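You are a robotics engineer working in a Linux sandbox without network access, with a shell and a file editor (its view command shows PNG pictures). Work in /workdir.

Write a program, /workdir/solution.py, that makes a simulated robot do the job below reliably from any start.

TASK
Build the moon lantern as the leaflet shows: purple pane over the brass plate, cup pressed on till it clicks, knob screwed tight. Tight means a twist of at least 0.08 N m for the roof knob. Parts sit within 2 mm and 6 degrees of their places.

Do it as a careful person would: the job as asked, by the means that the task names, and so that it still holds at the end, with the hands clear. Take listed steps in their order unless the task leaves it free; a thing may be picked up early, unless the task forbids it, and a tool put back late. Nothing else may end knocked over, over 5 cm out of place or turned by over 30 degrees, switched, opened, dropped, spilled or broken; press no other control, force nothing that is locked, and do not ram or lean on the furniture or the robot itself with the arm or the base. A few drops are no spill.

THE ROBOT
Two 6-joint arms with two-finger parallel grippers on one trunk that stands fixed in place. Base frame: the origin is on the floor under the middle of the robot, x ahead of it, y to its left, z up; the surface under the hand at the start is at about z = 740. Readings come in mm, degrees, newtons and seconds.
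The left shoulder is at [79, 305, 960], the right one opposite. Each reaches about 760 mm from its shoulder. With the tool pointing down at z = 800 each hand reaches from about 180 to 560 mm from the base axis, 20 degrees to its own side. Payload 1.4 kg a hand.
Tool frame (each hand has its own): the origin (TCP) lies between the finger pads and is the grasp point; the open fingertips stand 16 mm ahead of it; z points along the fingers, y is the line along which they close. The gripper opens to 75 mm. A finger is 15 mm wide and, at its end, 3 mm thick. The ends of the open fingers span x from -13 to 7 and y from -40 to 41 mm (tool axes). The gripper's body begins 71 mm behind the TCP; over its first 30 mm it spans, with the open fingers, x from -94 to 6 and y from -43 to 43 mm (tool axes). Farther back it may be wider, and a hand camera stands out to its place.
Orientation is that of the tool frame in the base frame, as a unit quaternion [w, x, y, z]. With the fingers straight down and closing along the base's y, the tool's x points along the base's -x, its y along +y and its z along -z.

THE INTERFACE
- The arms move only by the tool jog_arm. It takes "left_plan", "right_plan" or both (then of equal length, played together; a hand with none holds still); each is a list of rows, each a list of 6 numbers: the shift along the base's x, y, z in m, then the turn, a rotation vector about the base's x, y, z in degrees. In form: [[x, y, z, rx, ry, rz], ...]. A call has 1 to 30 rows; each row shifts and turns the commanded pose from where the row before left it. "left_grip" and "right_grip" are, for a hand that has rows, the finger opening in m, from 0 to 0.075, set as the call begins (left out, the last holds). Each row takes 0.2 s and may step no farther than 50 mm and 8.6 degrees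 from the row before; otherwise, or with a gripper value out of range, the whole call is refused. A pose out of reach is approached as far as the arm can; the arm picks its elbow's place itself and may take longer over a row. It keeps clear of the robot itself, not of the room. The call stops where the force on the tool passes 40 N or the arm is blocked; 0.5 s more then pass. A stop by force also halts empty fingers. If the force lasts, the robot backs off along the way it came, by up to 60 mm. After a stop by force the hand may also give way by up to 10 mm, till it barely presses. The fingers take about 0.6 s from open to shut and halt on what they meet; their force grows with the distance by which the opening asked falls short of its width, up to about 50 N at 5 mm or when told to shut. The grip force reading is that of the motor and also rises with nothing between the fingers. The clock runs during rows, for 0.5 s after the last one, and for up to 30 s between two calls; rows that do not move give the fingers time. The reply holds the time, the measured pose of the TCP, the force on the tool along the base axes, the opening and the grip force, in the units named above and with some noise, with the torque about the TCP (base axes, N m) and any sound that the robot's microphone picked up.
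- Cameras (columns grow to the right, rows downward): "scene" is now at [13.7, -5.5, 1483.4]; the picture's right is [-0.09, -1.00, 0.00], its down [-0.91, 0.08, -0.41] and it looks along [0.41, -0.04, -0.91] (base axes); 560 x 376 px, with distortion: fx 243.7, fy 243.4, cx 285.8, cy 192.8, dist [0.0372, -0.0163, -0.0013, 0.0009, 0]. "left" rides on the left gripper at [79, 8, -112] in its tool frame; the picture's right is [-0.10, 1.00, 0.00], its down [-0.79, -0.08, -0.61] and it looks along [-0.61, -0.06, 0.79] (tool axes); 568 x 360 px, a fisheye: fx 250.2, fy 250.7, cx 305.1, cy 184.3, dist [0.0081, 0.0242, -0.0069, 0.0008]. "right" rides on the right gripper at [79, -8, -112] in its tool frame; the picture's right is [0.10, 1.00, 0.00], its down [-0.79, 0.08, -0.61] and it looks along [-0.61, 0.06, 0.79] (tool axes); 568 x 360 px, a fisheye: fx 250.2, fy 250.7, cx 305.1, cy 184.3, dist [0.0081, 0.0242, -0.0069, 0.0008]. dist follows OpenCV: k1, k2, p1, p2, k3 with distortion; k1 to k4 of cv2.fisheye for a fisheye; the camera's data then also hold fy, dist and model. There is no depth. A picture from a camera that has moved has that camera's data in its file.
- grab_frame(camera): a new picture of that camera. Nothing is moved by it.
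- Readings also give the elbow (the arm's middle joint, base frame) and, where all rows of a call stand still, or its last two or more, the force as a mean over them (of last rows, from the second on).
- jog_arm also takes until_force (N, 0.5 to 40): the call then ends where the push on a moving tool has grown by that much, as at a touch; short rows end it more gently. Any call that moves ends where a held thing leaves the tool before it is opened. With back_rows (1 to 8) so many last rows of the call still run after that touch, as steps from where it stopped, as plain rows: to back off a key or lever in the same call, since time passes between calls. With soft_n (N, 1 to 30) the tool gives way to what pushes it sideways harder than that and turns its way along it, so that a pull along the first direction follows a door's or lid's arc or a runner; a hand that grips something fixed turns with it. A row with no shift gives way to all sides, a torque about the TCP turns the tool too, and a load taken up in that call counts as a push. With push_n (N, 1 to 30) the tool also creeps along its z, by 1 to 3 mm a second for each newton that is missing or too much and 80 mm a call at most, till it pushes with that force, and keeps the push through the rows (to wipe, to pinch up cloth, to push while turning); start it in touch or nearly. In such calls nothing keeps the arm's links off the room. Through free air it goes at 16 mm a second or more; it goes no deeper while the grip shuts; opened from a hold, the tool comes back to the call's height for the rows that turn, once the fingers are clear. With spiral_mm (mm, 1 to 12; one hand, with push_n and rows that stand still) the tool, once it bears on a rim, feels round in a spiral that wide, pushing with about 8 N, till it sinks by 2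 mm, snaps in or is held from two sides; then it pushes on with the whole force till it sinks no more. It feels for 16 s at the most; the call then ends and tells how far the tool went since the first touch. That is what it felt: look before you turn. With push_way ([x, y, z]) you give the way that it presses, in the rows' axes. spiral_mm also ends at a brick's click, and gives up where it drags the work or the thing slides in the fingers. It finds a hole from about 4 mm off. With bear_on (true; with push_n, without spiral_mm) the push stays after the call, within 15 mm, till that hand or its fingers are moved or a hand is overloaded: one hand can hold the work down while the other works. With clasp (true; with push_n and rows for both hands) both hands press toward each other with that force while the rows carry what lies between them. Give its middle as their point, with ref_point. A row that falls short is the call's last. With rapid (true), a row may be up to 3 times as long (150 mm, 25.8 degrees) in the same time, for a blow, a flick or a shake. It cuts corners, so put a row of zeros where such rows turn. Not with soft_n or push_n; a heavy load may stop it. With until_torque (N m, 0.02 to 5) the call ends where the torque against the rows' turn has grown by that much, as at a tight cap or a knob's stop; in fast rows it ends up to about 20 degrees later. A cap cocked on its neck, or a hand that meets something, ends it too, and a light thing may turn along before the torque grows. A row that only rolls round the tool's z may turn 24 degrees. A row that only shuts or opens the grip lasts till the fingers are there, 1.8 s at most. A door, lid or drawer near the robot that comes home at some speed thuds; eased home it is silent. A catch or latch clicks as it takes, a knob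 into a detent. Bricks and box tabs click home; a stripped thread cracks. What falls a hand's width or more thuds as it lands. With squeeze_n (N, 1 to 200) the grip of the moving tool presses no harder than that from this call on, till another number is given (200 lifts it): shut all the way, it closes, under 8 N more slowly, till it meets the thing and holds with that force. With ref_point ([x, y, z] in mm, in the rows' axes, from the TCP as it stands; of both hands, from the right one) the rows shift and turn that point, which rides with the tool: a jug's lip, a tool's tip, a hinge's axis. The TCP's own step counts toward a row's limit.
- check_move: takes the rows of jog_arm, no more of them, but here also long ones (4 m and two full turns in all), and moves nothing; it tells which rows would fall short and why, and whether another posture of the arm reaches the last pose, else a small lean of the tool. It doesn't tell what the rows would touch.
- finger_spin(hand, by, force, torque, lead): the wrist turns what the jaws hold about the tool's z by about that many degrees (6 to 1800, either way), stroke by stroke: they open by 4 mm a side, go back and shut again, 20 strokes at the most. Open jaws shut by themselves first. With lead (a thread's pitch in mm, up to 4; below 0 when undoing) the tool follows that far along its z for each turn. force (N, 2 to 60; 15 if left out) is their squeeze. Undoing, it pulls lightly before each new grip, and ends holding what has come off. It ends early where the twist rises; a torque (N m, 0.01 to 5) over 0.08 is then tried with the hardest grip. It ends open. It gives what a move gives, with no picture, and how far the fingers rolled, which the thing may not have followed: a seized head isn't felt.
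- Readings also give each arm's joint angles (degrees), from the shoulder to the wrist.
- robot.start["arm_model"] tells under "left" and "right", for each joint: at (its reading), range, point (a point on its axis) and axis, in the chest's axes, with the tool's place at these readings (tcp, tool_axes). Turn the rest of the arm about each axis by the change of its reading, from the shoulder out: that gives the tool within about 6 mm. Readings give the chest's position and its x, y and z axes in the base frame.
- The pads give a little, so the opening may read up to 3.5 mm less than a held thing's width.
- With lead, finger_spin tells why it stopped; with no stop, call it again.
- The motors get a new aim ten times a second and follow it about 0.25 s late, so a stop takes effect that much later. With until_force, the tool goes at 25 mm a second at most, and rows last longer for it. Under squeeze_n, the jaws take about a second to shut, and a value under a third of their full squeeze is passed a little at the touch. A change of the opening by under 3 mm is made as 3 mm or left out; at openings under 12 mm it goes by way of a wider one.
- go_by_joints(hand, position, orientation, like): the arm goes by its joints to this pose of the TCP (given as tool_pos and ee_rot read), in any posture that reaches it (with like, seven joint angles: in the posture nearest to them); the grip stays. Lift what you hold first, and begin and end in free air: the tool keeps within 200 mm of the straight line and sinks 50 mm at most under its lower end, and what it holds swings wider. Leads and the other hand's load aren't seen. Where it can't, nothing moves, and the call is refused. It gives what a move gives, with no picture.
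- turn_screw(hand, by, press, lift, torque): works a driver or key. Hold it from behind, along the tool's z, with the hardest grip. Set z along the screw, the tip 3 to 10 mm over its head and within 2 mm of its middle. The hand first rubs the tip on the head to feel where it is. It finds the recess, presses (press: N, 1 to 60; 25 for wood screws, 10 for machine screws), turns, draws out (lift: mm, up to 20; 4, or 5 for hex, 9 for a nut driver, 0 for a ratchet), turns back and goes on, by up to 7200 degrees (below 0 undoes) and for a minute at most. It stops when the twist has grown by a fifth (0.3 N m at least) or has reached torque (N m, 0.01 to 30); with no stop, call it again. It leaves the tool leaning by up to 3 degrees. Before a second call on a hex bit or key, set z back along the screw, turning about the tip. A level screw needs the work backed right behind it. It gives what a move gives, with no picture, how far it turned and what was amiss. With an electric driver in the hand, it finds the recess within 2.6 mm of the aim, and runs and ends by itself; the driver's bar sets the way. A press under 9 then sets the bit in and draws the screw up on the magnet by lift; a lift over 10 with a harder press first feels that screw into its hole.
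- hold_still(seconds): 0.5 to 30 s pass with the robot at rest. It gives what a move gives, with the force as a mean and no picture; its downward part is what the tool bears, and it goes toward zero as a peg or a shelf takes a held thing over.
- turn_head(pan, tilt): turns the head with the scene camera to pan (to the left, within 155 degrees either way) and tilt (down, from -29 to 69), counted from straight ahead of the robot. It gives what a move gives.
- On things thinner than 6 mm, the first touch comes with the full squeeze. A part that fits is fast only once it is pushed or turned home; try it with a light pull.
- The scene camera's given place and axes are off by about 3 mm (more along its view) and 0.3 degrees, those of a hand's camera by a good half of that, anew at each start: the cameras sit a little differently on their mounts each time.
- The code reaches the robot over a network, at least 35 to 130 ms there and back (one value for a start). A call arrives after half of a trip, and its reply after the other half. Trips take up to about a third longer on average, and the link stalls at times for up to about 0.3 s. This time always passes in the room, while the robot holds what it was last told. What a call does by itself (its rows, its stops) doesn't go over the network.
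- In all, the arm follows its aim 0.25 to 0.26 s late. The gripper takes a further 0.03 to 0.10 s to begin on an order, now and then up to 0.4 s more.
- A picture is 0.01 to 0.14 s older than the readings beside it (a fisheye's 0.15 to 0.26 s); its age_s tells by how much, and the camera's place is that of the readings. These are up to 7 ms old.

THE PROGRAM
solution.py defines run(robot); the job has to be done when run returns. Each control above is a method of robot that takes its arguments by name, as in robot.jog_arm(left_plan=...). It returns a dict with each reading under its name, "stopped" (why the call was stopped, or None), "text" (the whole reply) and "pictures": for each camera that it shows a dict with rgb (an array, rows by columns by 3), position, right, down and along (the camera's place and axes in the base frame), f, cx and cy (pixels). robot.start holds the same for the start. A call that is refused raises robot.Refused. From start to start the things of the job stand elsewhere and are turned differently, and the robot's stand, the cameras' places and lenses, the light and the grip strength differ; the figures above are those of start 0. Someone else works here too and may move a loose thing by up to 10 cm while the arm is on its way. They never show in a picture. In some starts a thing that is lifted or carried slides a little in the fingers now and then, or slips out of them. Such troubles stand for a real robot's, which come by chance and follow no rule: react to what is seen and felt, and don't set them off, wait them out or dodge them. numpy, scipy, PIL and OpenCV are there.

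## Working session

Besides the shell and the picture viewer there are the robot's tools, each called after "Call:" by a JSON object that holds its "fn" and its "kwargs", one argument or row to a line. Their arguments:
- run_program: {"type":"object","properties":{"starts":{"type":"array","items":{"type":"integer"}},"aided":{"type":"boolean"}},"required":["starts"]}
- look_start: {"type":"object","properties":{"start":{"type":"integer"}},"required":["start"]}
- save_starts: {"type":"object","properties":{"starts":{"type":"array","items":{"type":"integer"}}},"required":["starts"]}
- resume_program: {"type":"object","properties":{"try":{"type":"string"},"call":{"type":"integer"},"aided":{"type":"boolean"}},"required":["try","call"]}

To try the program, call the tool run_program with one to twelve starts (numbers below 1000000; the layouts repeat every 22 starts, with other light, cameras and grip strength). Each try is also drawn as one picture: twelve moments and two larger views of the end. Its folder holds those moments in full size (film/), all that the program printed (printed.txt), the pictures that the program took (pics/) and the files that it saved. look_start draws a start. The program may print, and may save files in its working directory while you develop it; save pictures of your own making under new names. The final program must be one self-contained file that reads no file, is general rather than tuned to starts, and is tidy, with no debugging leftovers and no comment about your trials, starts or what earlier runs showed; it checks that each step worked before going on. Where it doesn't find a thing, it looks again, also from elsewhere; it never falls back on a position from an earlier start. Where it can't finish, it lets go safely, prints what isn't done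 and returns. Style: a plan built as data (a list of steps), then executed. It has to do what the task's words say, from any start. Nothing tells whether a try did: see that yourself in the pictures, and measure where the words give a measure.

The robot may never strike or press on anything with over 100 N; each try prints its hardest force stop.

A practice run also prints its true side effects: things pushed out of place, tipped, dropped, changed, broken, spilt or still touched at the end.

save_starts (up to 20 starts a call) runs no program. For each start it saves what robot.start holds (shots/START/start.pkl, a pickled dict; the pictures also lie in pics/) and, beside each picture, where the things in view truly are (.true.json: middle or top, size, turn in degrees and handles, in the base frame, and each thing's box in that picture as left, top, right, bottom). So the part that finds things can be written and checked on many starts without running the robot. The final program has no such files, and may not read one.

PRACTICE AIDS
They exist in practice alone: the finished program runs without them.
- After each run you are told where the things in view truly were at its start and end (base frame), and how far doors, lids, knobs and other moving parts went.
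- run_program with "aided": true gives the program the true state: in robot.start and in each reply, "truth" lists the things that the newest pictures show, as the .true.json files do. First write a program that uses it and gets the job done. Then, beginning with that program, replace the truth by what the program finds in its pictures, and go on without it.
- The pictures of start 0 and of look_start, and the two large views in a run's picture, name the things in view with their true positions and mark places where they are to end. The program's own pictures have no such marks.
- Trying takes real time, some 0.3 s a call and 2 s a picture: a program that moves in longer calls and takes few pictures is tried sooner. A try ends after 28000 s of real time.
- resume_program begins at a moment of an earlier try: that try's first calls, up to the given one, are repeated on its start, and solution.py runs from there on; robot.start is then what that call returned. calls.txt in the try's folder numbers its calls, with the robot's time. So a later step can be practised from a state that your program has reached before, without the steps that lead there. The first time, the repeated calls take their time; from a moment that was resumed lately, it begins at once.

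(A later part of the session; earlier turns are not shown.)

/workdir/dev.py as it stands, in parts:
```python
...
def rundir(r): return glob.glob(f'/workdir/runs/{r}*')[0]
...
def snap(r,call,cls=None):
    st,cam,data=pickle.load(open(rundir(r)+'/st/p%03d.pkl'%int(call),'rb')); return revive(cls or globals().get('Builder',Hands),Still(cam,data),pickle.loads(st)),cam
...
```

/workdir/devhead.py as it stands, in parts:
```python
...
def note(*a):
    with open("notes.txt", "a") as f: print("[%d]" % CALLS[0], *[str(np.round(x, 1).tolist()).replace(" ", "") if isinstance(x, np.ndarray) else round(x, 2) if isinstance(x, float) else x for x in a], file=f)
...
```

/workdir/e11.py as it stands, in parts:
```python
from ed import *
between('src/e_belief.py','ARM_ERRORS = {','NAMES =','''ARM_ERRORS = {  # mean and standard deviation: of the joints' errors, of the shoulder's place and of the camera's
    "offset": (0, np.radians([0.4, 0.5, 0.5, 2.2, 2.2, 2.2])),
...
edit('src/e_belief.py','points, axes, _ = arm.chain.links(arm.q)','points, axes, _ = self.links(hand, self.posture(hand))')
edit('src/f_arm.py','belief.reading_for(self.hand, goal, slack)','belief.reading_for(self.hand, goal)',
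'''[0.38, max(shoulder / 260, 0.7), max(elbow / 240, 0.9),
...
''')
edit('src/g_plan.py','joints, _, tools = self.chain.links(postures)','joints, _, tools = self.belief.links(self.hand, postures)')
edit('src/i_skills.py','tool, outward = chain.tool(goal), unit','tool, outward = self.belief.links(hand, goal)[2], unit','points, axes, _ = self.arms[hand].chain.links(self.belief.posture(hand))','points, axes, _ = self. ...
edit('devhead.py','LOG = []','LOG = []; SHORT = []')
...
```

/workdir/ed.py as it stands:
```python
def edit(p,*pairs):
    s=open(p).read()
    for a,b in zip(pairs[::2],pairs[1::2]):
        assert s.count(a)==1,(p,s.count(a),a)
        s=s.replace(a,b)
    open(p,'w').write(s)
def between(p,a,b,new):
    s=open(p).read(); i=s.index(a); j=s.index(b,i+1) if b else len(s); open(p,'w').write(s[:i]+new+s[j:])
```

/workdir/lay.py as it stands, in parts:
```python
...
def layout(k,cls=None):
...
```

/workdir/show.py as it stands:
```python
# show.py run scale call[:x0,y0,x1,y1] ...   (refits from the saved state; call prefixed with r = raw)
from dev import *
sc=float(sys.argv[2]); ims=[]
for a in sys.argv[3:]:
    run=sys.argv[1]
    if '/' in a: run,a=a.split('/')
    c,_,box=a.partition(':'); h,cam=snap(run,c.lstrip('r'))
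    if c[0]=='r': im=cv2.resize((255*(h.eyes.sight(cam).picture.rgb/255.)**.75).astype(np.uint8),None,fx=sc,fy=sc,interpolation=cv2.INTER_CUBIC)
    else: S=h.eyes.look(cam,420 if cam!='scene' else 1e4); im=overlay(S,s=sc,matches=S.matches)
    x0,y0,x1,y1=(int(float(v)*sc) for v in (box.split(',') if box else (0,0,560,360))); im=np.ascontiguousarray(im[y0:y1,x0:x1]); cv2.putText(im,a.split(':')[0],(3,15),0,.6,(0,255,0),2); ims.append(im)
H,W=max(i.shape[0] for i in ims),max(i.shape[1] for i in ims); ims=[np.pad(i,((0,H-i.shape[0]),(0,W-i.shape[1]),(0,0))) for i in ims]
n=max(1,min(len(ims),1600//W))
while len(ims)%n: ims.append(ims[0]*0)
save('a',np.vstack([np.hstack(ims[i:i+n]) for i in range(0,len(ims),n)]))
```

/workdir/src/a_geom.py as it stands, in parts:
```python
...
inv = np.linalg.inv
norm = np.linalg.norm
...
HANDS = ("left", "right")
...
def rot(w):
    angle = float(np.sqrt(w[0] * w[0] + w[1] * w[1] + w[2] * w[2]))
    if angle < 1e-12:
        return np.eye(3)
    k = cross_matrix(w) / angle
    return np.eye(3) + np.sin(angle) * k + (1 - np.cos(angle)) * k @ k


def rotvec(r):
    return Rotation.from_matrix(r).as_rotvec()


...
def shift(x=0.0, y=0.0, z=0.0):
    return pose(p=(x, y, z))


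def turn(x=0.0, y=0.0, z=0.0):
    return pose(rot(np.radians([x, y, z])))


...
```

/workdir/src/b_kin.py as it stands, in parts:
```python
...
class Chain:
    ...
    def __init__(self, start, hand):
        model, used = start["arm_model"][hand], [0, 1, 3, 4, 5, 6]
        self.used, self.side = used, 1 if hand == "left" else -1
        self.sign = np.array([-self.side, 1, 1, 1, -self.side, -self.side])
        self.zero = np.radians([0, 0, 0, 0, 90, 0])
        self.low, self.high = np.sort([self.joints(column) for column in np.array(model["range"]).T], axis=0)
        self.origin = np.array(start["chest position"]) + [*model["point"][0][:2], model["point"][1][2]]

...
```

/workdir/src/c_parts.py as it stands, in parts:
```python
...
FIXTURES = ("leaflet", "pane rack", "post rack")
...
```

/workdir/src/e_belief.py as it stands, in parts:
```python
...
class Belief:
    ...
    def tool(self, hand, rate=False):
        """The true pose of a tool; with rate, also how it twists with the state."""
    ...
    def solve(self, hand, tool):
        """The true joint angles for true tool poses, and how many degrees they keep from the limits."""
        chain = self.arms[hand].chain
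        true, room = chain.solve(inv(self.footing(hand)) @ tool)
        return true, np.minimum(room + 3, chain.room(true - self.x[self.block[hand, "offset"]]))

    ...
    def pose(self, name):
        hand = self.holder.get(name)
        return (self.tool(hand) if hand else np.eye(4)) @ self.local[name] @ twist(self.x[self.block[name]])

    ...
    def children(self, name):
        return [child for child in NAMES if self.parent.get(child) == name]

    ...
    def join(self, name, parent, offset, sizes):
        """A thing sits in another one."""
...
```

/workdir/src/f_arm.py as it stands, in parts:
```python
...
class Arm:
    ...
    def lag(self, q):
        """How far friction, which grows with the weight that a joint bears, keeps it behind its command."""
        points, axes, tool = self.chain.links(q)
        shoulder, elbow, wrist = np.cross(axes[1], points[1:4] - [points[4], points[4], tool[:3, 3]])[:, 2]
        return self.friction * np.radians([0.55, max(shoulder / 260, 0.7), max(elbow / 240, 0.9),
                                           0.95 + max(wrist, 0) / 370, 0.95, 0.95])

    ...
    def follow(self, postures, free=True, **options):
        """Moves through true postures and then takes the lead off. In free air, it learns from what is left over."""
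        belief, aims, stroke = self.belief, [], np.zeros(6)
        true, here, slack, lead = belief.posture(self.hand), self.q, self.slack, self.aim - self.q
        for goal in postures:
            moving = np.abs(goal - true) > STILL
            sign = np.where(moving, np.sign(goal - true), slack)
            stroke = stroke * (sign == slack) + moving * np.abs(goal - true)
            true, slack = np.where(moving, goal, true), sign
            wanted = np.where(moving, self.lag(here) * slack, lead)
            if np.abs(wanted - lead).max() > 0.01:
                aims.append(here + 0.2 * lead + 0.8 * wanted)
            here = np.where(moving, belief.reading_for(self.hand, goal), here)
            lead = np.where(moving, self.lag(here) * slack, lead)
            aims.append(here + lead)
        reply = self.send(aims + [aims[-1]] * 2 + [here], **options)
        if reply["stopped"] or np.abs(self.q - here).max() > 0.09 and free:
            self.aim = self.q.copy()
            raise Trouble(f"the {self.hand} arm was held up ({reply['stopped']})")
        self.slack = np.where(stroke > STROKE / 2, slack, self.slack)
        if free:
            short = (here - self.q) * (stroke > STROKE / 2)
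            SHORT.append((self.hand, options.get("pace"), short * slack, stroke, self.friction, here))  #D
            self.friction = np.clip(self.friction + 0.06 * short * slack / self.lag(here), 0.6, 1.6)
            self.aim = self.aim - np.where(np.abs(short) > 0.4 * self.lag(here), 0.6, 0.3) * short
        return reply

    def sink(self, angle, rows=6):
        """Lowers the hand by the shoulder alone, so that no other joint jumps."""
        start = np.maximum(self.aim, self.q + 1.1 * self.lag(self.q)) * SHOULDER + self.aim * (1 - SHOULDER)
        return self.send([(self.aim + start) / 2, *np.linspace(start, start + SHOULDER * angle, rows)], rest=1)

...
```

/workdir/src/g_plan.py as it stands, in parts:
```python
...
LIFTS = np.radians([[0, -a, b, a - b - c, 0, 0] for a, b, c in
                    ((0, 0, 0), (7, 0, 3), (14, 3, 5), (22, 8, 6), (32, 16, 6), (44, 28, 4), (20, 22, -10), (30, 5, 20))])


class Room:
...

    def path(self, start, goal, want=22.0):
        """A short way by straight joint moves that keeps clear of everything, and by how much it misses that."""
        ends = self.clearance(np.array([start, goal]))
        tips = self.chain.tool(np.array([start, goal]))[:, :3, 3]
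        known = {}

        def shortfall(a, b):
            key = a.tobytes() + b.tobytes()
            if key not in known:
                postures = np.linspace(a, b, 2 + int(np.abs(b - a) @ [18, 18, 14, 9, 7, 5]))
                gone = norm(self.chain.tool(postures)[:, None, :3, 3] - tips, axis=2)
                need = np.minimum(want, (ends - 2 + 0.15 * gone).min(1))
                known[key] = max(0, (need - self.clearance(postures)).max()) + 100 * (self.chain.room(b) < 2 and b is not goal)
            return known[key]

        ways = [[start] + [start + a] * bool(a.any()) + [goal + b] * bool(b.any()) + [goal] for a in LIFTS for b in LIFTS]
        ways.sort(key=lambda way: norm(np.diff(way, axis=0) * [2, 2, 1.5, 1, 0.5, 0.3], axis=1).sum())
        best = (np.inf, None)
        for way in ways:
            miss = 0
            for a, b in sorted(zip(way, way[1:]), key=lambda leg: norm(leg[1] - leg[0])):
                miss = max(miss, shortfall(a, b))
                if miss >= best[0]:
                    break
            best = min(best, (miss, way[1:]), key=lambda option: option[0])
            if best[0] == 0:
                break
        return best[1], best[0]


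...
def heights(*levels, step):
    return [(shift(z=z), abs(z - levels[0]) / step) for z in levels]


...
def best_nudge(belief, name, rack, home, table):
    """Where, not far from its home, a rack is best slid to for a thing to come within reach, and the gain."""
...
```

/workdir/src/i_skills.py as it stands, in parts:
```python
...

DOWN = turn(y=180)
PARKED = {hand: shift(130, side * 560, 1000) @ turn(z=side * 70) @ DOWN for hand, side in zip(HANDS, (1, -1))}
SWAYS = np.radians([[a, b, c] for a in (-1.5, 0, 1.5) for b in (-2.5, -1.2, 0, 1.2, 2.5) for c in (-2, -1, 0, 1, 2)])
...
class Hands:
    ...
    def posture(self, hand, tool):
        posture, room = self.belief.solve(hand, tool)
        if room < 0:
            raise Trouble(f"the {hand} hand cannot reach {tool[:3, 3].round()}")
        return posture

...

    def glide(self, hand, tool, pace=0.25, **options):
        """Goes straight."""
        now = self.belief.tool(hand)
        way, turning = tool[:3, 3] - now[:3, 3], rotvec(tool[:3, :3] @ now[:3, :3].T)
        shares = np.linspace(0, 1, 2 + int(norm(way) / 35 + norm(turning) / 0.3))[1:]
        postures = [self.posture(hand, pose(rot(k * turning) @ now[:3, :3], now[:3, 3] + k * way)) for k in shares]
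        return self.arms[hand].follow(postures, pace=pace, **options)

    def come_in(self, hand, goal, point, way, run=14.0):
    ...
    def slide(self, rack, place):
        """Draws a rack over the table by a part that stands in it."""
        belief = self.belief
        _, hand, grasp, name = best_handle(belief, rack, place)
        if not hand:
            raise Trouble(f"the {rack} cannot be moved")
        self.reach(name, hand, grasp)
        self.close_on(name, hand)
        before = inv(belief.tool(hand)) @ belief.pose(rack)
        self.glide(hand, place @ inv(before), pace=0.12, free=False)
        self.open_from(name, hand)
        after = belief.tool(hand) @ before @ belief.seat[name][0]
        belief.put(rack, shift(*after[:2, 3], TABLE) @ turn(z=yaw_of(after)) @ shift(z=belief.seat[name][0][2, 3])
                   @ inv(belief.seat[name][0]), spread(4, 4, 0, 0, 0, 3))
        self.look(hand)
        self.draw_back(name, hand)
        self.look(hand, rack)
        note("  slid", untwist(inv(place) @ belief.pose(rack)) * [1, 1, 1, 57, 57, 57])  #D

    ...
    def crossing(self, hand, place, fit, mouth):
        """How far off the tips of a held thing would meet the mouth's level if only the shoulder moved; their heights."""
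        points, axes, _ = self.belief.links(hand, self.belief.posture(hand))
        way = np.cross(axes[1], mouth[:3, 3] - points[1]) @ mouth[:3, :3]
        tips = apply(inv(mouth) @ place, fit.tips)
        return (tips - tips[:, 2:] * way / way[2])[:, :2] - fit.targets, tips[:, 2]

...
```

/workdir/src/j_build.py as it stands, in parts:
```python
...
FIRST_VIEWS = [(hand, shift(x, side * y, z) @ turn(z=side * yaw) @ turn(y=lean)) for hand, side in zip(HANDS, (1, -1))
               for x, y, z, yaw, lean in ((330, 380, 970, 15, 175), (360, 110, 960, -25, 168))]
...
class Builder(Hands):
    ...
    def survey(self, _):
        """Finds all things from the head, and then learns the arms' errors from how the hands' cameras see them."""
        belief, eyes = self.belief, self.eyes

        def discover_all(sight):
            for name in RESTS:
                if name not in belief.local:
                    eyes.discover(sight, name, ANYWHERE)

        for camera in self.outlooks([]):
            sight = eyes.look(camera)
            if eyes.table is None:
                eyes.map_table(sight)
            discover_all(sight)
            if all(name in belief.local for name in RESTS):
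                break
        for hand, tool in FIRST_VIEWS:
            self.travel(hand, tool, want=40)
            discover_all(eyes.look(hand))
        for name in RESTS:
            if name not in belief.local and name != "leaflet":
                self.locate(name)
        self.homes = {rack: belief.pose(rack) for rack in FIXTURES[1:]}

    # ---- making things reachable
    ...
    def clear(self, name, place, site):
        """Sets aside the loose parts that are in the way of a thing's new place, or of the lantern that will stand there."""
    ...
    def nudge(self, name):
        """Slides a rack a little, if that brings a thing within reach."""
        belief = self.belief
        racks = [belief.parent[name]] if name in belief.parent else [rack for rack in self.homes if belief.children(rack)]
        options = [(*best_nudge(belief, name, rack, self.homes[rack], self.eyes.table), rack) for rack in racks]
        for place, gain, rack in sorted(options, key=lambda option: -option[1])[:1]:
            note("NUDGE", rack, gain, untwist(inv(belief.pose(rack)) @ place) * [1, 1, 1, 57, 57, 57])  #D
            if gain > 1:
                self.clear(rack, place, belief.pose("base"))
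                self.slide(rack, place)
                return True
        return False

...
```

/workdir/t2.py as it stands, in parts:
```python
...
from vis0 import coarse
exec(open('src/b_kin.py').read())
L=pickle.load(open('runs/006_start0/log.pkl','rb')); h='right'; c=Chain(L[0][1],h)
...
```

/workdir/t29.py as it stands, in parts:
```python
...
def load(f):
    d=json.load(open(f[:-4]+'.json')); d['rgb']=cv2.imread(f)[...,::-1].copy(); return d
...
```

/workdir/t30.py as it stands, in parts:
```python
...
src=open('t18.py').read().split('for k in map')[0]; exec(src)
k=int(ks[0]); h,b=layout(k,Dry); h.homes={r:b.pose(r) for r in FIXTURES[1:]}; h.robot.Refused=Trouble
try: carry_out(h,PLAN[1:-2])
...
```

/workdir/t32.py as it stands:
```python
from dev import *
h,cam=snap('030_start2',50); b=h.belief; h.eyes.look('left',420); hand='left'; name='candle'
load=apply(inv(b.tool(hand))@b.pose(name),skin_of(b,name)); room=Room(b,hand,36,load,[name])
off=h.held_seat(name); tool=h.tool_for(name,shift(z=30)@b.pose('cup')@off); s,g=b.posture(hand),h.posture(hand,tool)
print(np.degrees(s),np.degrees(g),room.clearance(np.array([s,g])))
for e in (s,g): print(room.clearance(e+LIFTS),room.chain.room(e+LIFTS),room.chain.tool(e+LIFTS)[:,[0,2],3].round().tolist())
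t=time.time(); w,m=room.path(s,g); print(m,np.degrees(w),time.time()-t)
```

```bash
cd /workdir && python - <<'E'
from ed import *
edit('src/g_plan.py','''        ways = [[start] + [start + a] * bool(a.any()) + [goal + b] * bool(b.any()) + [goal] for a in LIFTS for b in LIFTS]
''','''        ways = [[start, *a, *b, goal] for a in self.lifts(start) for b in self.lifts(goal)]
''','''    def path(self''','''    def lifts(self, posture):
        """Ways up from a posture: none, by the shoulder, or straight up."""
        straight, room = self.chain.solve(RISES @ self.chain.tool(posture))
        return [[]] + [[via] for via in (*(posture + LIFTS), *straight[room > 3]) if self.chain.room(via) > 2]

    def path(self''',''' + 100 * (self.chain.room(b) < 2 and b is not goal)''','',
'''((0, 0, 0), (7, 0, 3), (14, 3, 5), (22, 8, 6), (32, 16, 6), (44, 28, 4), (20, 22, -10), (30, 5, 20))])
''','''((7, 0, 3), (14, 3, 5), (22, 8, 6), (32, 16, 6), (44, 28, 4), (20, 22, -10), (30, 5, 20))])
RISES = np.array([shift(z=60), shift(z=130), shift(40, 0, 170)])
''')
edit('src/b_kin.py','''        self.origin = ''','''        self.high[3] -= np.radians(5)  # the wrist meets its stop before its reading shows it
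        self.origin = ''')
edit('src/e_belief.py','np.minimum(room + 3, chain','np.minimum(room + 1, chain')
edit('src/f_arm.py','''np.radians([0.55, max(shoulder / 260, 0.7), max(elbow / 240, 0.9),
                                           0.95 + max(wrist, 0) / 370, 0.95, 0.95])''','''np.radians([0.45, max(shoulder / 250, 0.7), max(elbow / 240, 0.9),
                                           0.82 + max(wrist, 0) / 400, 0.87, 0.88])''',
'''            self.friction = np.clip(self.friction + 0.06 * short''','''            rate = 0.1 if options["pace"] < 0.3 else 0.02
            self.friction = np.clip(self.friction + rate * short''')
edit('src/i_skills.py','turn(z=side * 70) @ DOWN','turn(z=side * 70, y=0) @ turn(y=170)','DOWN = turn(y=180)\n','')
edit('src/i_skills.py','turn(z=side * 70, y=0)','turn(z=side * 70)')
edit('src/j_build.py','''        self.homes = {rack: belief.pose(rack) for rack in FIXTURES[1:]}
''','','''[rack for rack in self.homes if belief.children(rack)]
        options = [(*best_nudge(belief, name, rack, self.homes[rack], self.eyes.table), rack) for rack in racks]
''','''[rack for rack in FIXTURES if belief.children(rack)]
        options = [(*best_nudge(belief, name, rack, self.homes.get(rack, belief.pose(rack)), self.eyes.table), rack) for rack in racks]
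''','''                self.clear(rack, place, belief.pose("base"))
''','''                self.clear(rack, place, belief.pose("base"))
                self.homes.setdefault(rack, belief.pose(rack))
''')
E
sed -i 's/ h.homes={r:b.pose(r) for r in FIXTURES\[1:\]};//' t18.py t30.py; grep -n DOWN src/*.py | head -3; python t32.py | tail -4; python - <<'E'
from lay import *
h,b=layout(0)
for hd in HANDS: print(np.degrees(b.solve(hd,PARKED[hd])[0]))
for hd,t in FIRST_VIEWS: print(b.solve(hd,t)[1])
E
awk '/NUDGE/,/slid/' runs/030_start5/notes.txt | cut -c1-170 | head; python show.py 030_start5 1.3 117 121 123
```

```text
[30. 30. 30. 30. 30. 30. 30.] [24.76 26.26 28.76 32.24 30.24 34.24 27.26] [[354.0, 882.0], [344.0, 918.0], [325.0, 947.0], [297.0, 969.0], [255.0, 973.0], [277.0, 875.0], [339.0, 1022.0]]
0 [[ 15.19   0.06 108.61  64.67  -7.97 -45.41]
 [-48.73  29.31  81.27  51.76   1.56   4.77]
 [-48.73  43.31  78.27  45.76   1.56   4.77]] 0.8003594875335693
[74.12  0.12 98.83 71.3  -0.04  4.19]
[-74.12   0.12  98.83  71.3    0.04  -4.19]
13.38822942644647
20.248260004457943
13.38822942644647
20.248260004457943
[109] NUDGE post rack 5.72 [2.3,-44.9,-0.0,0.0,-0.0,-11.1]
[109] travel left [573.0,354.0,886.0] 3 0
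[111] pick post 3 [-0.2,2.8,5.3]
[114]   at [-1.9,-1.2,-2.7]
[115]   at [-0.5,-0.9,-1.3]
[117]   width 19.2
[123]   slid [-4.3,20.6,-0.0,-0.0,-0.0,2.7]Traceback (most recent call last):
  File "/workdir/show.py", line 7, in <module>
    c,_,box=a.partition(':'); h,cam=snap(run,c.lstrip('r'))
                                    ~~~~^^^^^^^^^^^^^^^^^^^
  File "/workdir/dev.py", line 32, in snap
    st,cam,data=pickle.load(open(rundir(r)+'/st/p%03d.pkl'%int(call),'rb')); return revive(cls or globals().get('Builder',Hands),Still(cam,data),pickle.loads(st)),cam
                            ~~~~^^^^^^^^^^^^^^^^^^^^^^^^^^^^^^^^^^^^^^^^^^
FileNotFoundError: [Errno 2] No such file or directory: '/workdir/runs/030_start5/st/p117.pkl'
```

View /workdir/v/a.png

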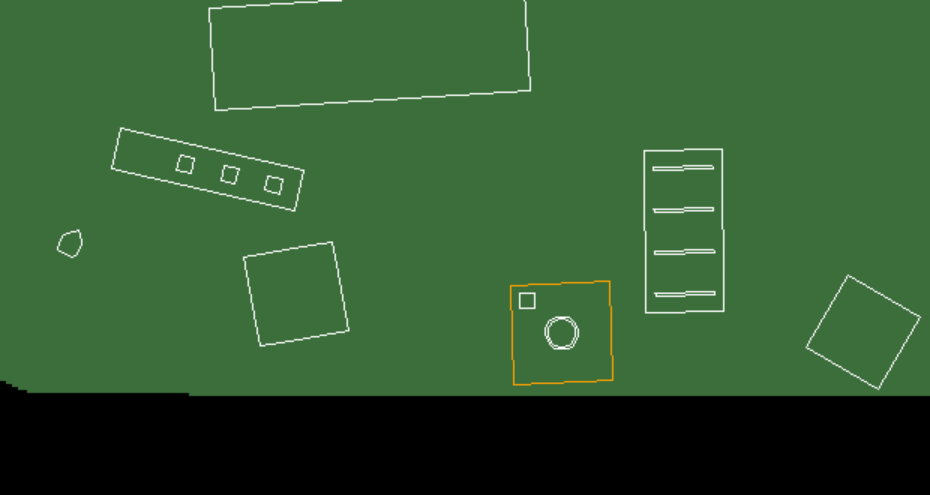

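```bash
cd /workdir && cat > lg.py <<'E'
# lg.py run from to hand words.. : readings and truth
from dev import *
L=pickle.load(open(rundir(sys.argv[1])+'/log.pkl','rb')); hd={'l':'left','r':'right'}[sys.argv[4]]
for c,n,kw,r in L[int(sys.argv[2])-1:int(sys.argv[3])]:
    T=[t for t in r.get('truth',[]) if any(w in t['name'] for w in sys.argv[5:])]
    if 'time_s' in r: p=np.array(r[hd+'_tool_pos']); T=sorted(T,key=lambda t:norm(np.array(t['centre'])-p))[:3]
    else: continue
    print(c,n[:4],len(kw.get(hd+'_plan',[])),'t',r['time_s'],p,'w',r[hd+'_width'],'F',np.round(r[hd+'_contact_force']),r['stopped'] or '',' '.join('%s(%s/%d/%d)'%(t['name'].split()[-1][:4],','.join('%d'%v for v in t['centre']),t['yaw'],t['tilt']) for t in T))
E
python lg.py 030_start5 115 124 l post | cut -c1-220
```

```text
115 jog_ 19 t 263.3 [614.  348.8 809.9] w 37.4 F [3. 0. 0.]  post(612,352,809/-91/0) post(611,292,809/-1/0) post(613,412,809/-1/0)
117 jog_ 1 t 264.6 [614.  349.3 809.9] w 19.2 F [ 4.  0. -0.]  post(612,351,809/-91/1) post(611,292,809/-1/0) post(613,412,809/-1/0)
118 jog_ 23 t 269.8 [581.  350.5 820.9] w 19.2 F [-0.  1. -0.]  post(580,351,821/-103/4) post(579,294,809/-10/0) post(598,412,809/-10/0)
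119 jog_ 3 t 271.0 [581.6 350.  821.3] w 19.2 F [ 2. -1.  0.]  post(580,351,821/-103/4) post(579,294,809/-10/0) post(598,412,809/-10/0)
120 jog_ 1 t 272.0 [581.6 349.9 821.3] w 32.2 F [ 3.  1. -1.]  post(587,353,809/-100/0) post(579,294,809/-10/0) post(598,412,809/-10/0)
122 jog_ 10 t 274.9 [548.4 355.1 873.1] w 32.2 F [-1. -0. -0.]  post(588,354,809/-100/0) post(579,294,809/-10/0) post(598,412,809/-10/0)
124 jog_ 12 t 278.6 [571.4 476.9 879.6] w 38.2 F [ 5.  3. -0.]  post(609,471,809/-100/0) post(598,412,809/-10/0) post(588,354,809/-100/0)
```

```bash
cd /workdir && python - <<'E'
from dev import *
L=pickle.load(open(rundir('030_start5')+'/log.pkl','rb'))
rows=np.array(L[117][2]['left_plan']); print((1000*rows[:,:3]).cumsum(0)[[0,1,2,6,10,14,18,19,20,21,22]].round(1).tolist(), rows[:,3:].sum(0))
print(L[116][3]['left_joint angles'],L[117][3]['left_joint angles'],L[117][3]['left_ft_torque'],L[118][3]['left_joint angles'])
h,cam=snap('030_start5',121); b=h.belief; print(h.homes['post rack'], np.degrees(h.arms['left'].aim-h.arms['left'].q))
E
```

```text
[[0.8, 0.6, 4.3], [1.6, 1.3, 8.7], [2.4, 1.9, 13.0], [-10.1, 2.8, 14.7], [-22.9, 3.4, 14.3], [-35.9, 3.9, 13.4], [-45.7, 4.2, 12.7], [-45.7, 4.2, 12.7], [-46.5, 3.5, 8.5], [-47.3, 2.9, 4.4], [-48.3, 2.2, 0.3]] [  0.13   0.26 -11.55]
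[-5.3, 54.4, 0.0, 66.1, 30.1, 88.3, -3.9] [-7.1, 43.6, 0.0, 84.5, 19.9, 81.1, -15.6] [-0.05, -0.11, 0.05] [-7.0, 43.6, 0.0, 84.5, 19.8, 81.0, -15.6]
[[ -0.01   1.    -0.   610.85]
 [ -1.    -0.01  -0.   381.84]
 [ -0.     0.     1.   739.99]
 [  0.     0.     0.     1.  ]] [ 0.05  0.01  0.01  0.11 -0.09 -0.  ]
```

```bash
cd /workdir && python - <<'E'
from ed import *
edit('src/i_skills.py','''        before = inv(belief.tool(hand)) @ belief.pose(rack)
        self.glide(hand, place @ inv(before), pace=0.12, free=False)
''','''        before = inv(belief.tool(hand)) @ belief.pose(rack)
        self.arms[hand].drag(self.line(hand, shift(z=-2) @ place @ inv(before), 8))
''','''    def glide(self, hand, tool, pace=0.25, **options):
        """Goes straight."""
        now = self.belief.tool(hand)
        way, turning = tool[:3, 3] - now[:3, 3], rotvec(tool[:3, :3] @ now[:3, :3].T)
        shares = np.linspace(0, 1, 2 + int(norm(way) / 35 + norm(turning) / 0.3))[1:]
        postures = [self.posture(hand, pose(rot(k * turning) @ now[:3, :3], now[:3, 3] + k * way)) for k in shares]
        return self.arms[hand].follow(postures, pace=pace, **options)
''','''    def line(self, hand, tool, step=35.0):
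        """Postures along the straight way to a tool pose."""
        now = self.belief.tool(hand)
        way, turning = tool[:3, 3] - now[:3, 3], rotvec(tool[:3, :3] @ now[:3, :3].T)
        shares = np.linspace(0, 1, 2 + int(np.hypot(norm(way), 120 * norm(turning)) / step))[1:]
        return [self.posture(hand, pose(rot(k * turning) @ now[:3, :3], now[:3, 3] + k * way)) for k in shares]

    def glide(self, hand, tool, pace=0.25, free=True):
        self.arms[hand].follow(self.line(hand, tool), free, pace=pace)
''')
edit('src/f_arm.py','''    def sink(self''','''    def drag(self, postures):
        """Moves against a drag, which bends the wrist: what one step leaves undone is added to the next."""
        extra = np.zeros(6)
        for goal in postures + postures[-1:]:
            self.follow([goal + extra], False, pace=0.15)
            extra = np.clip(extra + 0.6 * (goal - self.belief.posture(self.hand)), -0.1, 0.1)

    def sink(self''')
E
for s in 3 6; do awk '/MARK survey/,/MARK mount cup/' runs/030_start$s/notes.txt | cut -c1-150 | sed -e 's/  */ /g' | tr '\n' ';' | cut -c1-2200; echo; done
```

```text
[13] ==== MARK survey parts cpu 9;[13] PLAN cup 2.26 left 20.0;[13] travel right [130.0,-560.0,1000.0] 1 0;[14] travel left [310.0,20.0,799.0] 2 0;[16] low: post rack 0.61;[16] pick cup [7.0,1.9,-1.7];[21] at [-0.9,1.6,-1.8];[22] at [-2.2,1.4,-1.5];[23] at [-0.4,0.7,-0.6];[25] width 42.6;[27] travel left [545.0,82.0,810.0] 2 0;[30] line [[-4.2,-1.9]] [1.0];[31] line [[-4.7,-2.1]] [1.2];[32] line [[-2.2,-0.0]] [4.3];[33] line [[-0.2,-1.2]] [5.1];[34] line [[-0.4,-1.3]] [5.0];[35] dip [[-1.3,-1.7]] [-2.2];[36] dip [[-0.4,-1.8]] [-3.0];[36] BLOCKED;[38] line [[-1.1,-1.0]] [4.3];[39] line [[-1.1,-1.6]] [4.3];[40] line [[-0.6,-0.6]] [4.7];[41] line [[-0.6,-0.6]] [4.6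];[42] dip [[-1.0,-0.3]] [-1.1];[43] dip [[-0.5,-0.6]] [-2.3];[43] BLOCKED;[45] line [[1.2,1.8]] [3.9];[46] line [[2.1,2.8]] [3.8];[47] line [[-0.3,-0.9]] [3.5];[48] line [[-0.8,-1.6]] [3.7];[49] line [[1.0,0.6]] [5.4];[50] line [[1.7,1.4]] [5.3];[51] line [[-1.5,-1.5]] [5.9];[52] line [[-0.5,-0.9]] [6.0];[53] line [[-0.5,-1.2]] [6.0];[54] dip [[-1.5,-0.8]] [-1.5];[55] dip [[0.4,-0.8]] [-3.4];[56] press 6 [-0.4,0.6,-0.9,0.9,0.6,0.1] base(540,86,754/179/0);[57] press 12 [-0.9,1.3,-2.0,0.9,0.7,0.1] base(540,86,754/179/0);[58] >> jog_arm ['heard: snap'];[58] press 18 [-2.0,2.2,-3.7,0.8,0.9,0.2] base(540,86,754/179/0);[62] after base(540,86,754/179/0);[62] ==== MARK mount cup cpu 12;

[13] ==== MARK survey parts cpu 8;[13] PLAN cup 1.98 left 10.0;[13] travel right [130.0,-560.0,1000.0] 1 0;[14] travel left [310.0,-33.0,798.0] 1 0;[16] pick cup [-2.1,-3.7,-7.2];[18] low: pane rack 0.35 base 0.62;[20] low: pane rack 0.32;[21] at [0.9,3.4,-0.2];[22] at [0.8,1.5,-0.1];[23] low: pane rack 0.31;[24] width 42.8;[26] low: pane rack 0.32;[26] travel left [486.0,117.0,808.0] 2 0;[28] low: teal 0.32;[29] line [[-3.1,4.5]] [1.9];[30] low: teal 0.34;[30] line [[-2.5,4.9]] [1.8];[31] line [[-0.6,1.1]] [6.6];[32] low: teal 0.32;[32] line [[-0.6,1.1]] [6.7];[33] dip [[-0.1,1.4]] [-0.8];[34] dip [[-1.0,0.3]] [-2.2];[34] BLOCKED;[36] line [[-1.1,-0.1]] [4.4];[37] low: teal 0.36;[37] line [[-0.6,-0.2]] [4.4];[38] dip [[-0.4,-0.3]] [-1.4];[39] dip [[-0.5,-0.1]] [-2.1];[39] BLOCKED;[41] line [[-1.7,-0.7]] [5.7];[42] low: teal 0.33;[42] line [[-2.4,-0.9]] [5.6];[43] line [[-0.8,-0.7]] [5.1];[44] low: teal 0.29;[44] line [[-1.2,-1.0]] [5.0];[45] dip [[-1.4,-1.0]] [-0.4];[46] dip [[-1.6,-1.0]] [-0.7];[46] BLOCKED;[48] line [[0.7,-0.3]] [7.3];[49] low: teal 0.29;[49] line [[-0.4,0.8]] [6.1];[50] dip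 [[-0.6,0.5]] [-2.8];[51] dip [[0.2,-0.3]] [-5.4];[52] press 6 [-2.4,2.3,-0.2,1.2,0.2,-0.3] base(486,122,754/61/0);[53] press 12 [-2.2,3.0,-1.5,1.3,0.2,-0.2] base(486,122,754/61/0);[54] >> jog_arm ['heard: snap'];[54] press 18 [-1.5,3.2,-3.3,1.2,0.2,-0.2] base(486,122,754/61/0);[58] low: teal 0.40;[58] after base(486,122,754/61/0);[58] ==== MARK mount cup cpu 12;
```

```bash
cd /workdir && python - <<'E'
from ed import *
between('src/i_skills.py','            for push in range(4):\n','        return True\n\n    def push_home','''            heights = [tip(self.crossing(hand, belief.pose(name), fit, mouth)[1])]
            while heights[-1] > -3:
                if len(heights) > 5 or len(heights) > 2 and heights[-2] - heights[-1] < 0.5:
                    return False
                arm.sink((max(heights[-1], 0) + 3) / reach)
                heights.append(tip(self.crossing(hand, belief.pose(name), fit, mouth)[1]))
                note("     dip", *self.crossing(hand, belief.pose(name), fit, mouth))  #D
''')
E
python show.py 030_start6 1.4 20 32 030_start4/49 030_start5/87
```

```text
     SHIFTED post rack 0.45 0.8
     SHIFTED post rack 0.58 0.8
```

View /workdir/v/a.png

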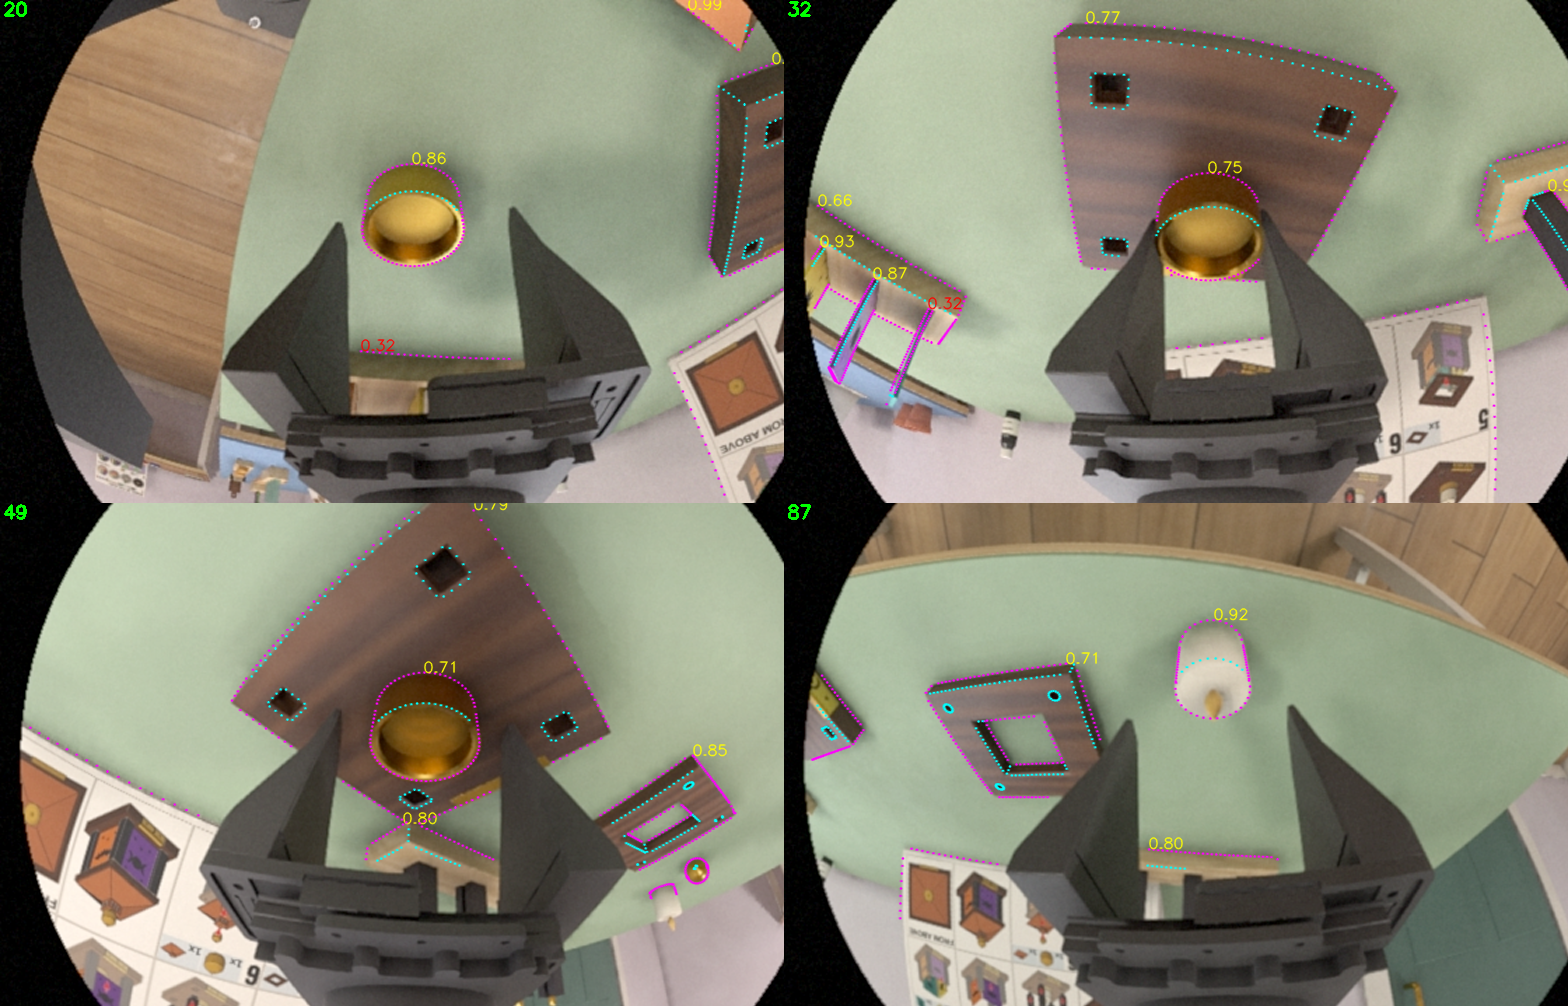

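```bash
cd /workdir && wc -l src/*.py && cat mk.py && cat x8.py
```

```text
   206 src/a_geom.py
    78 src/b_kin.py
   170 src/c_parts.py
   158 src/d_picture.py
   465 src/e_belief.py
   111 src/f_arm.py
   380 src/g_plan.py
    81 src/h_eyes.py
   305 src/i_skills.py
   296 src/j_build.py
  2250 total
import glob,sys,re
src=''.join(open(f).read() for f in sorted(glob.glob('/workdir/src/*.py')))
if sys.argv[1]=='final': out=re.sub(r'.*#D\n','',src)
else: out=src+open('/workdir/devhead.py').read()+open(sys.argv[1]).read()
compile(out,'solution.py','exec'); open('/workdir/solution.py','w').write(out); print(len(out.split('\n')),'lines')
exec(open('/workdir/xlib.py').read())
def main(robot):
    h=CUR[0]=Builder(robot); undone=carry_out(h,PLAN); print('undone',len(undone))
```

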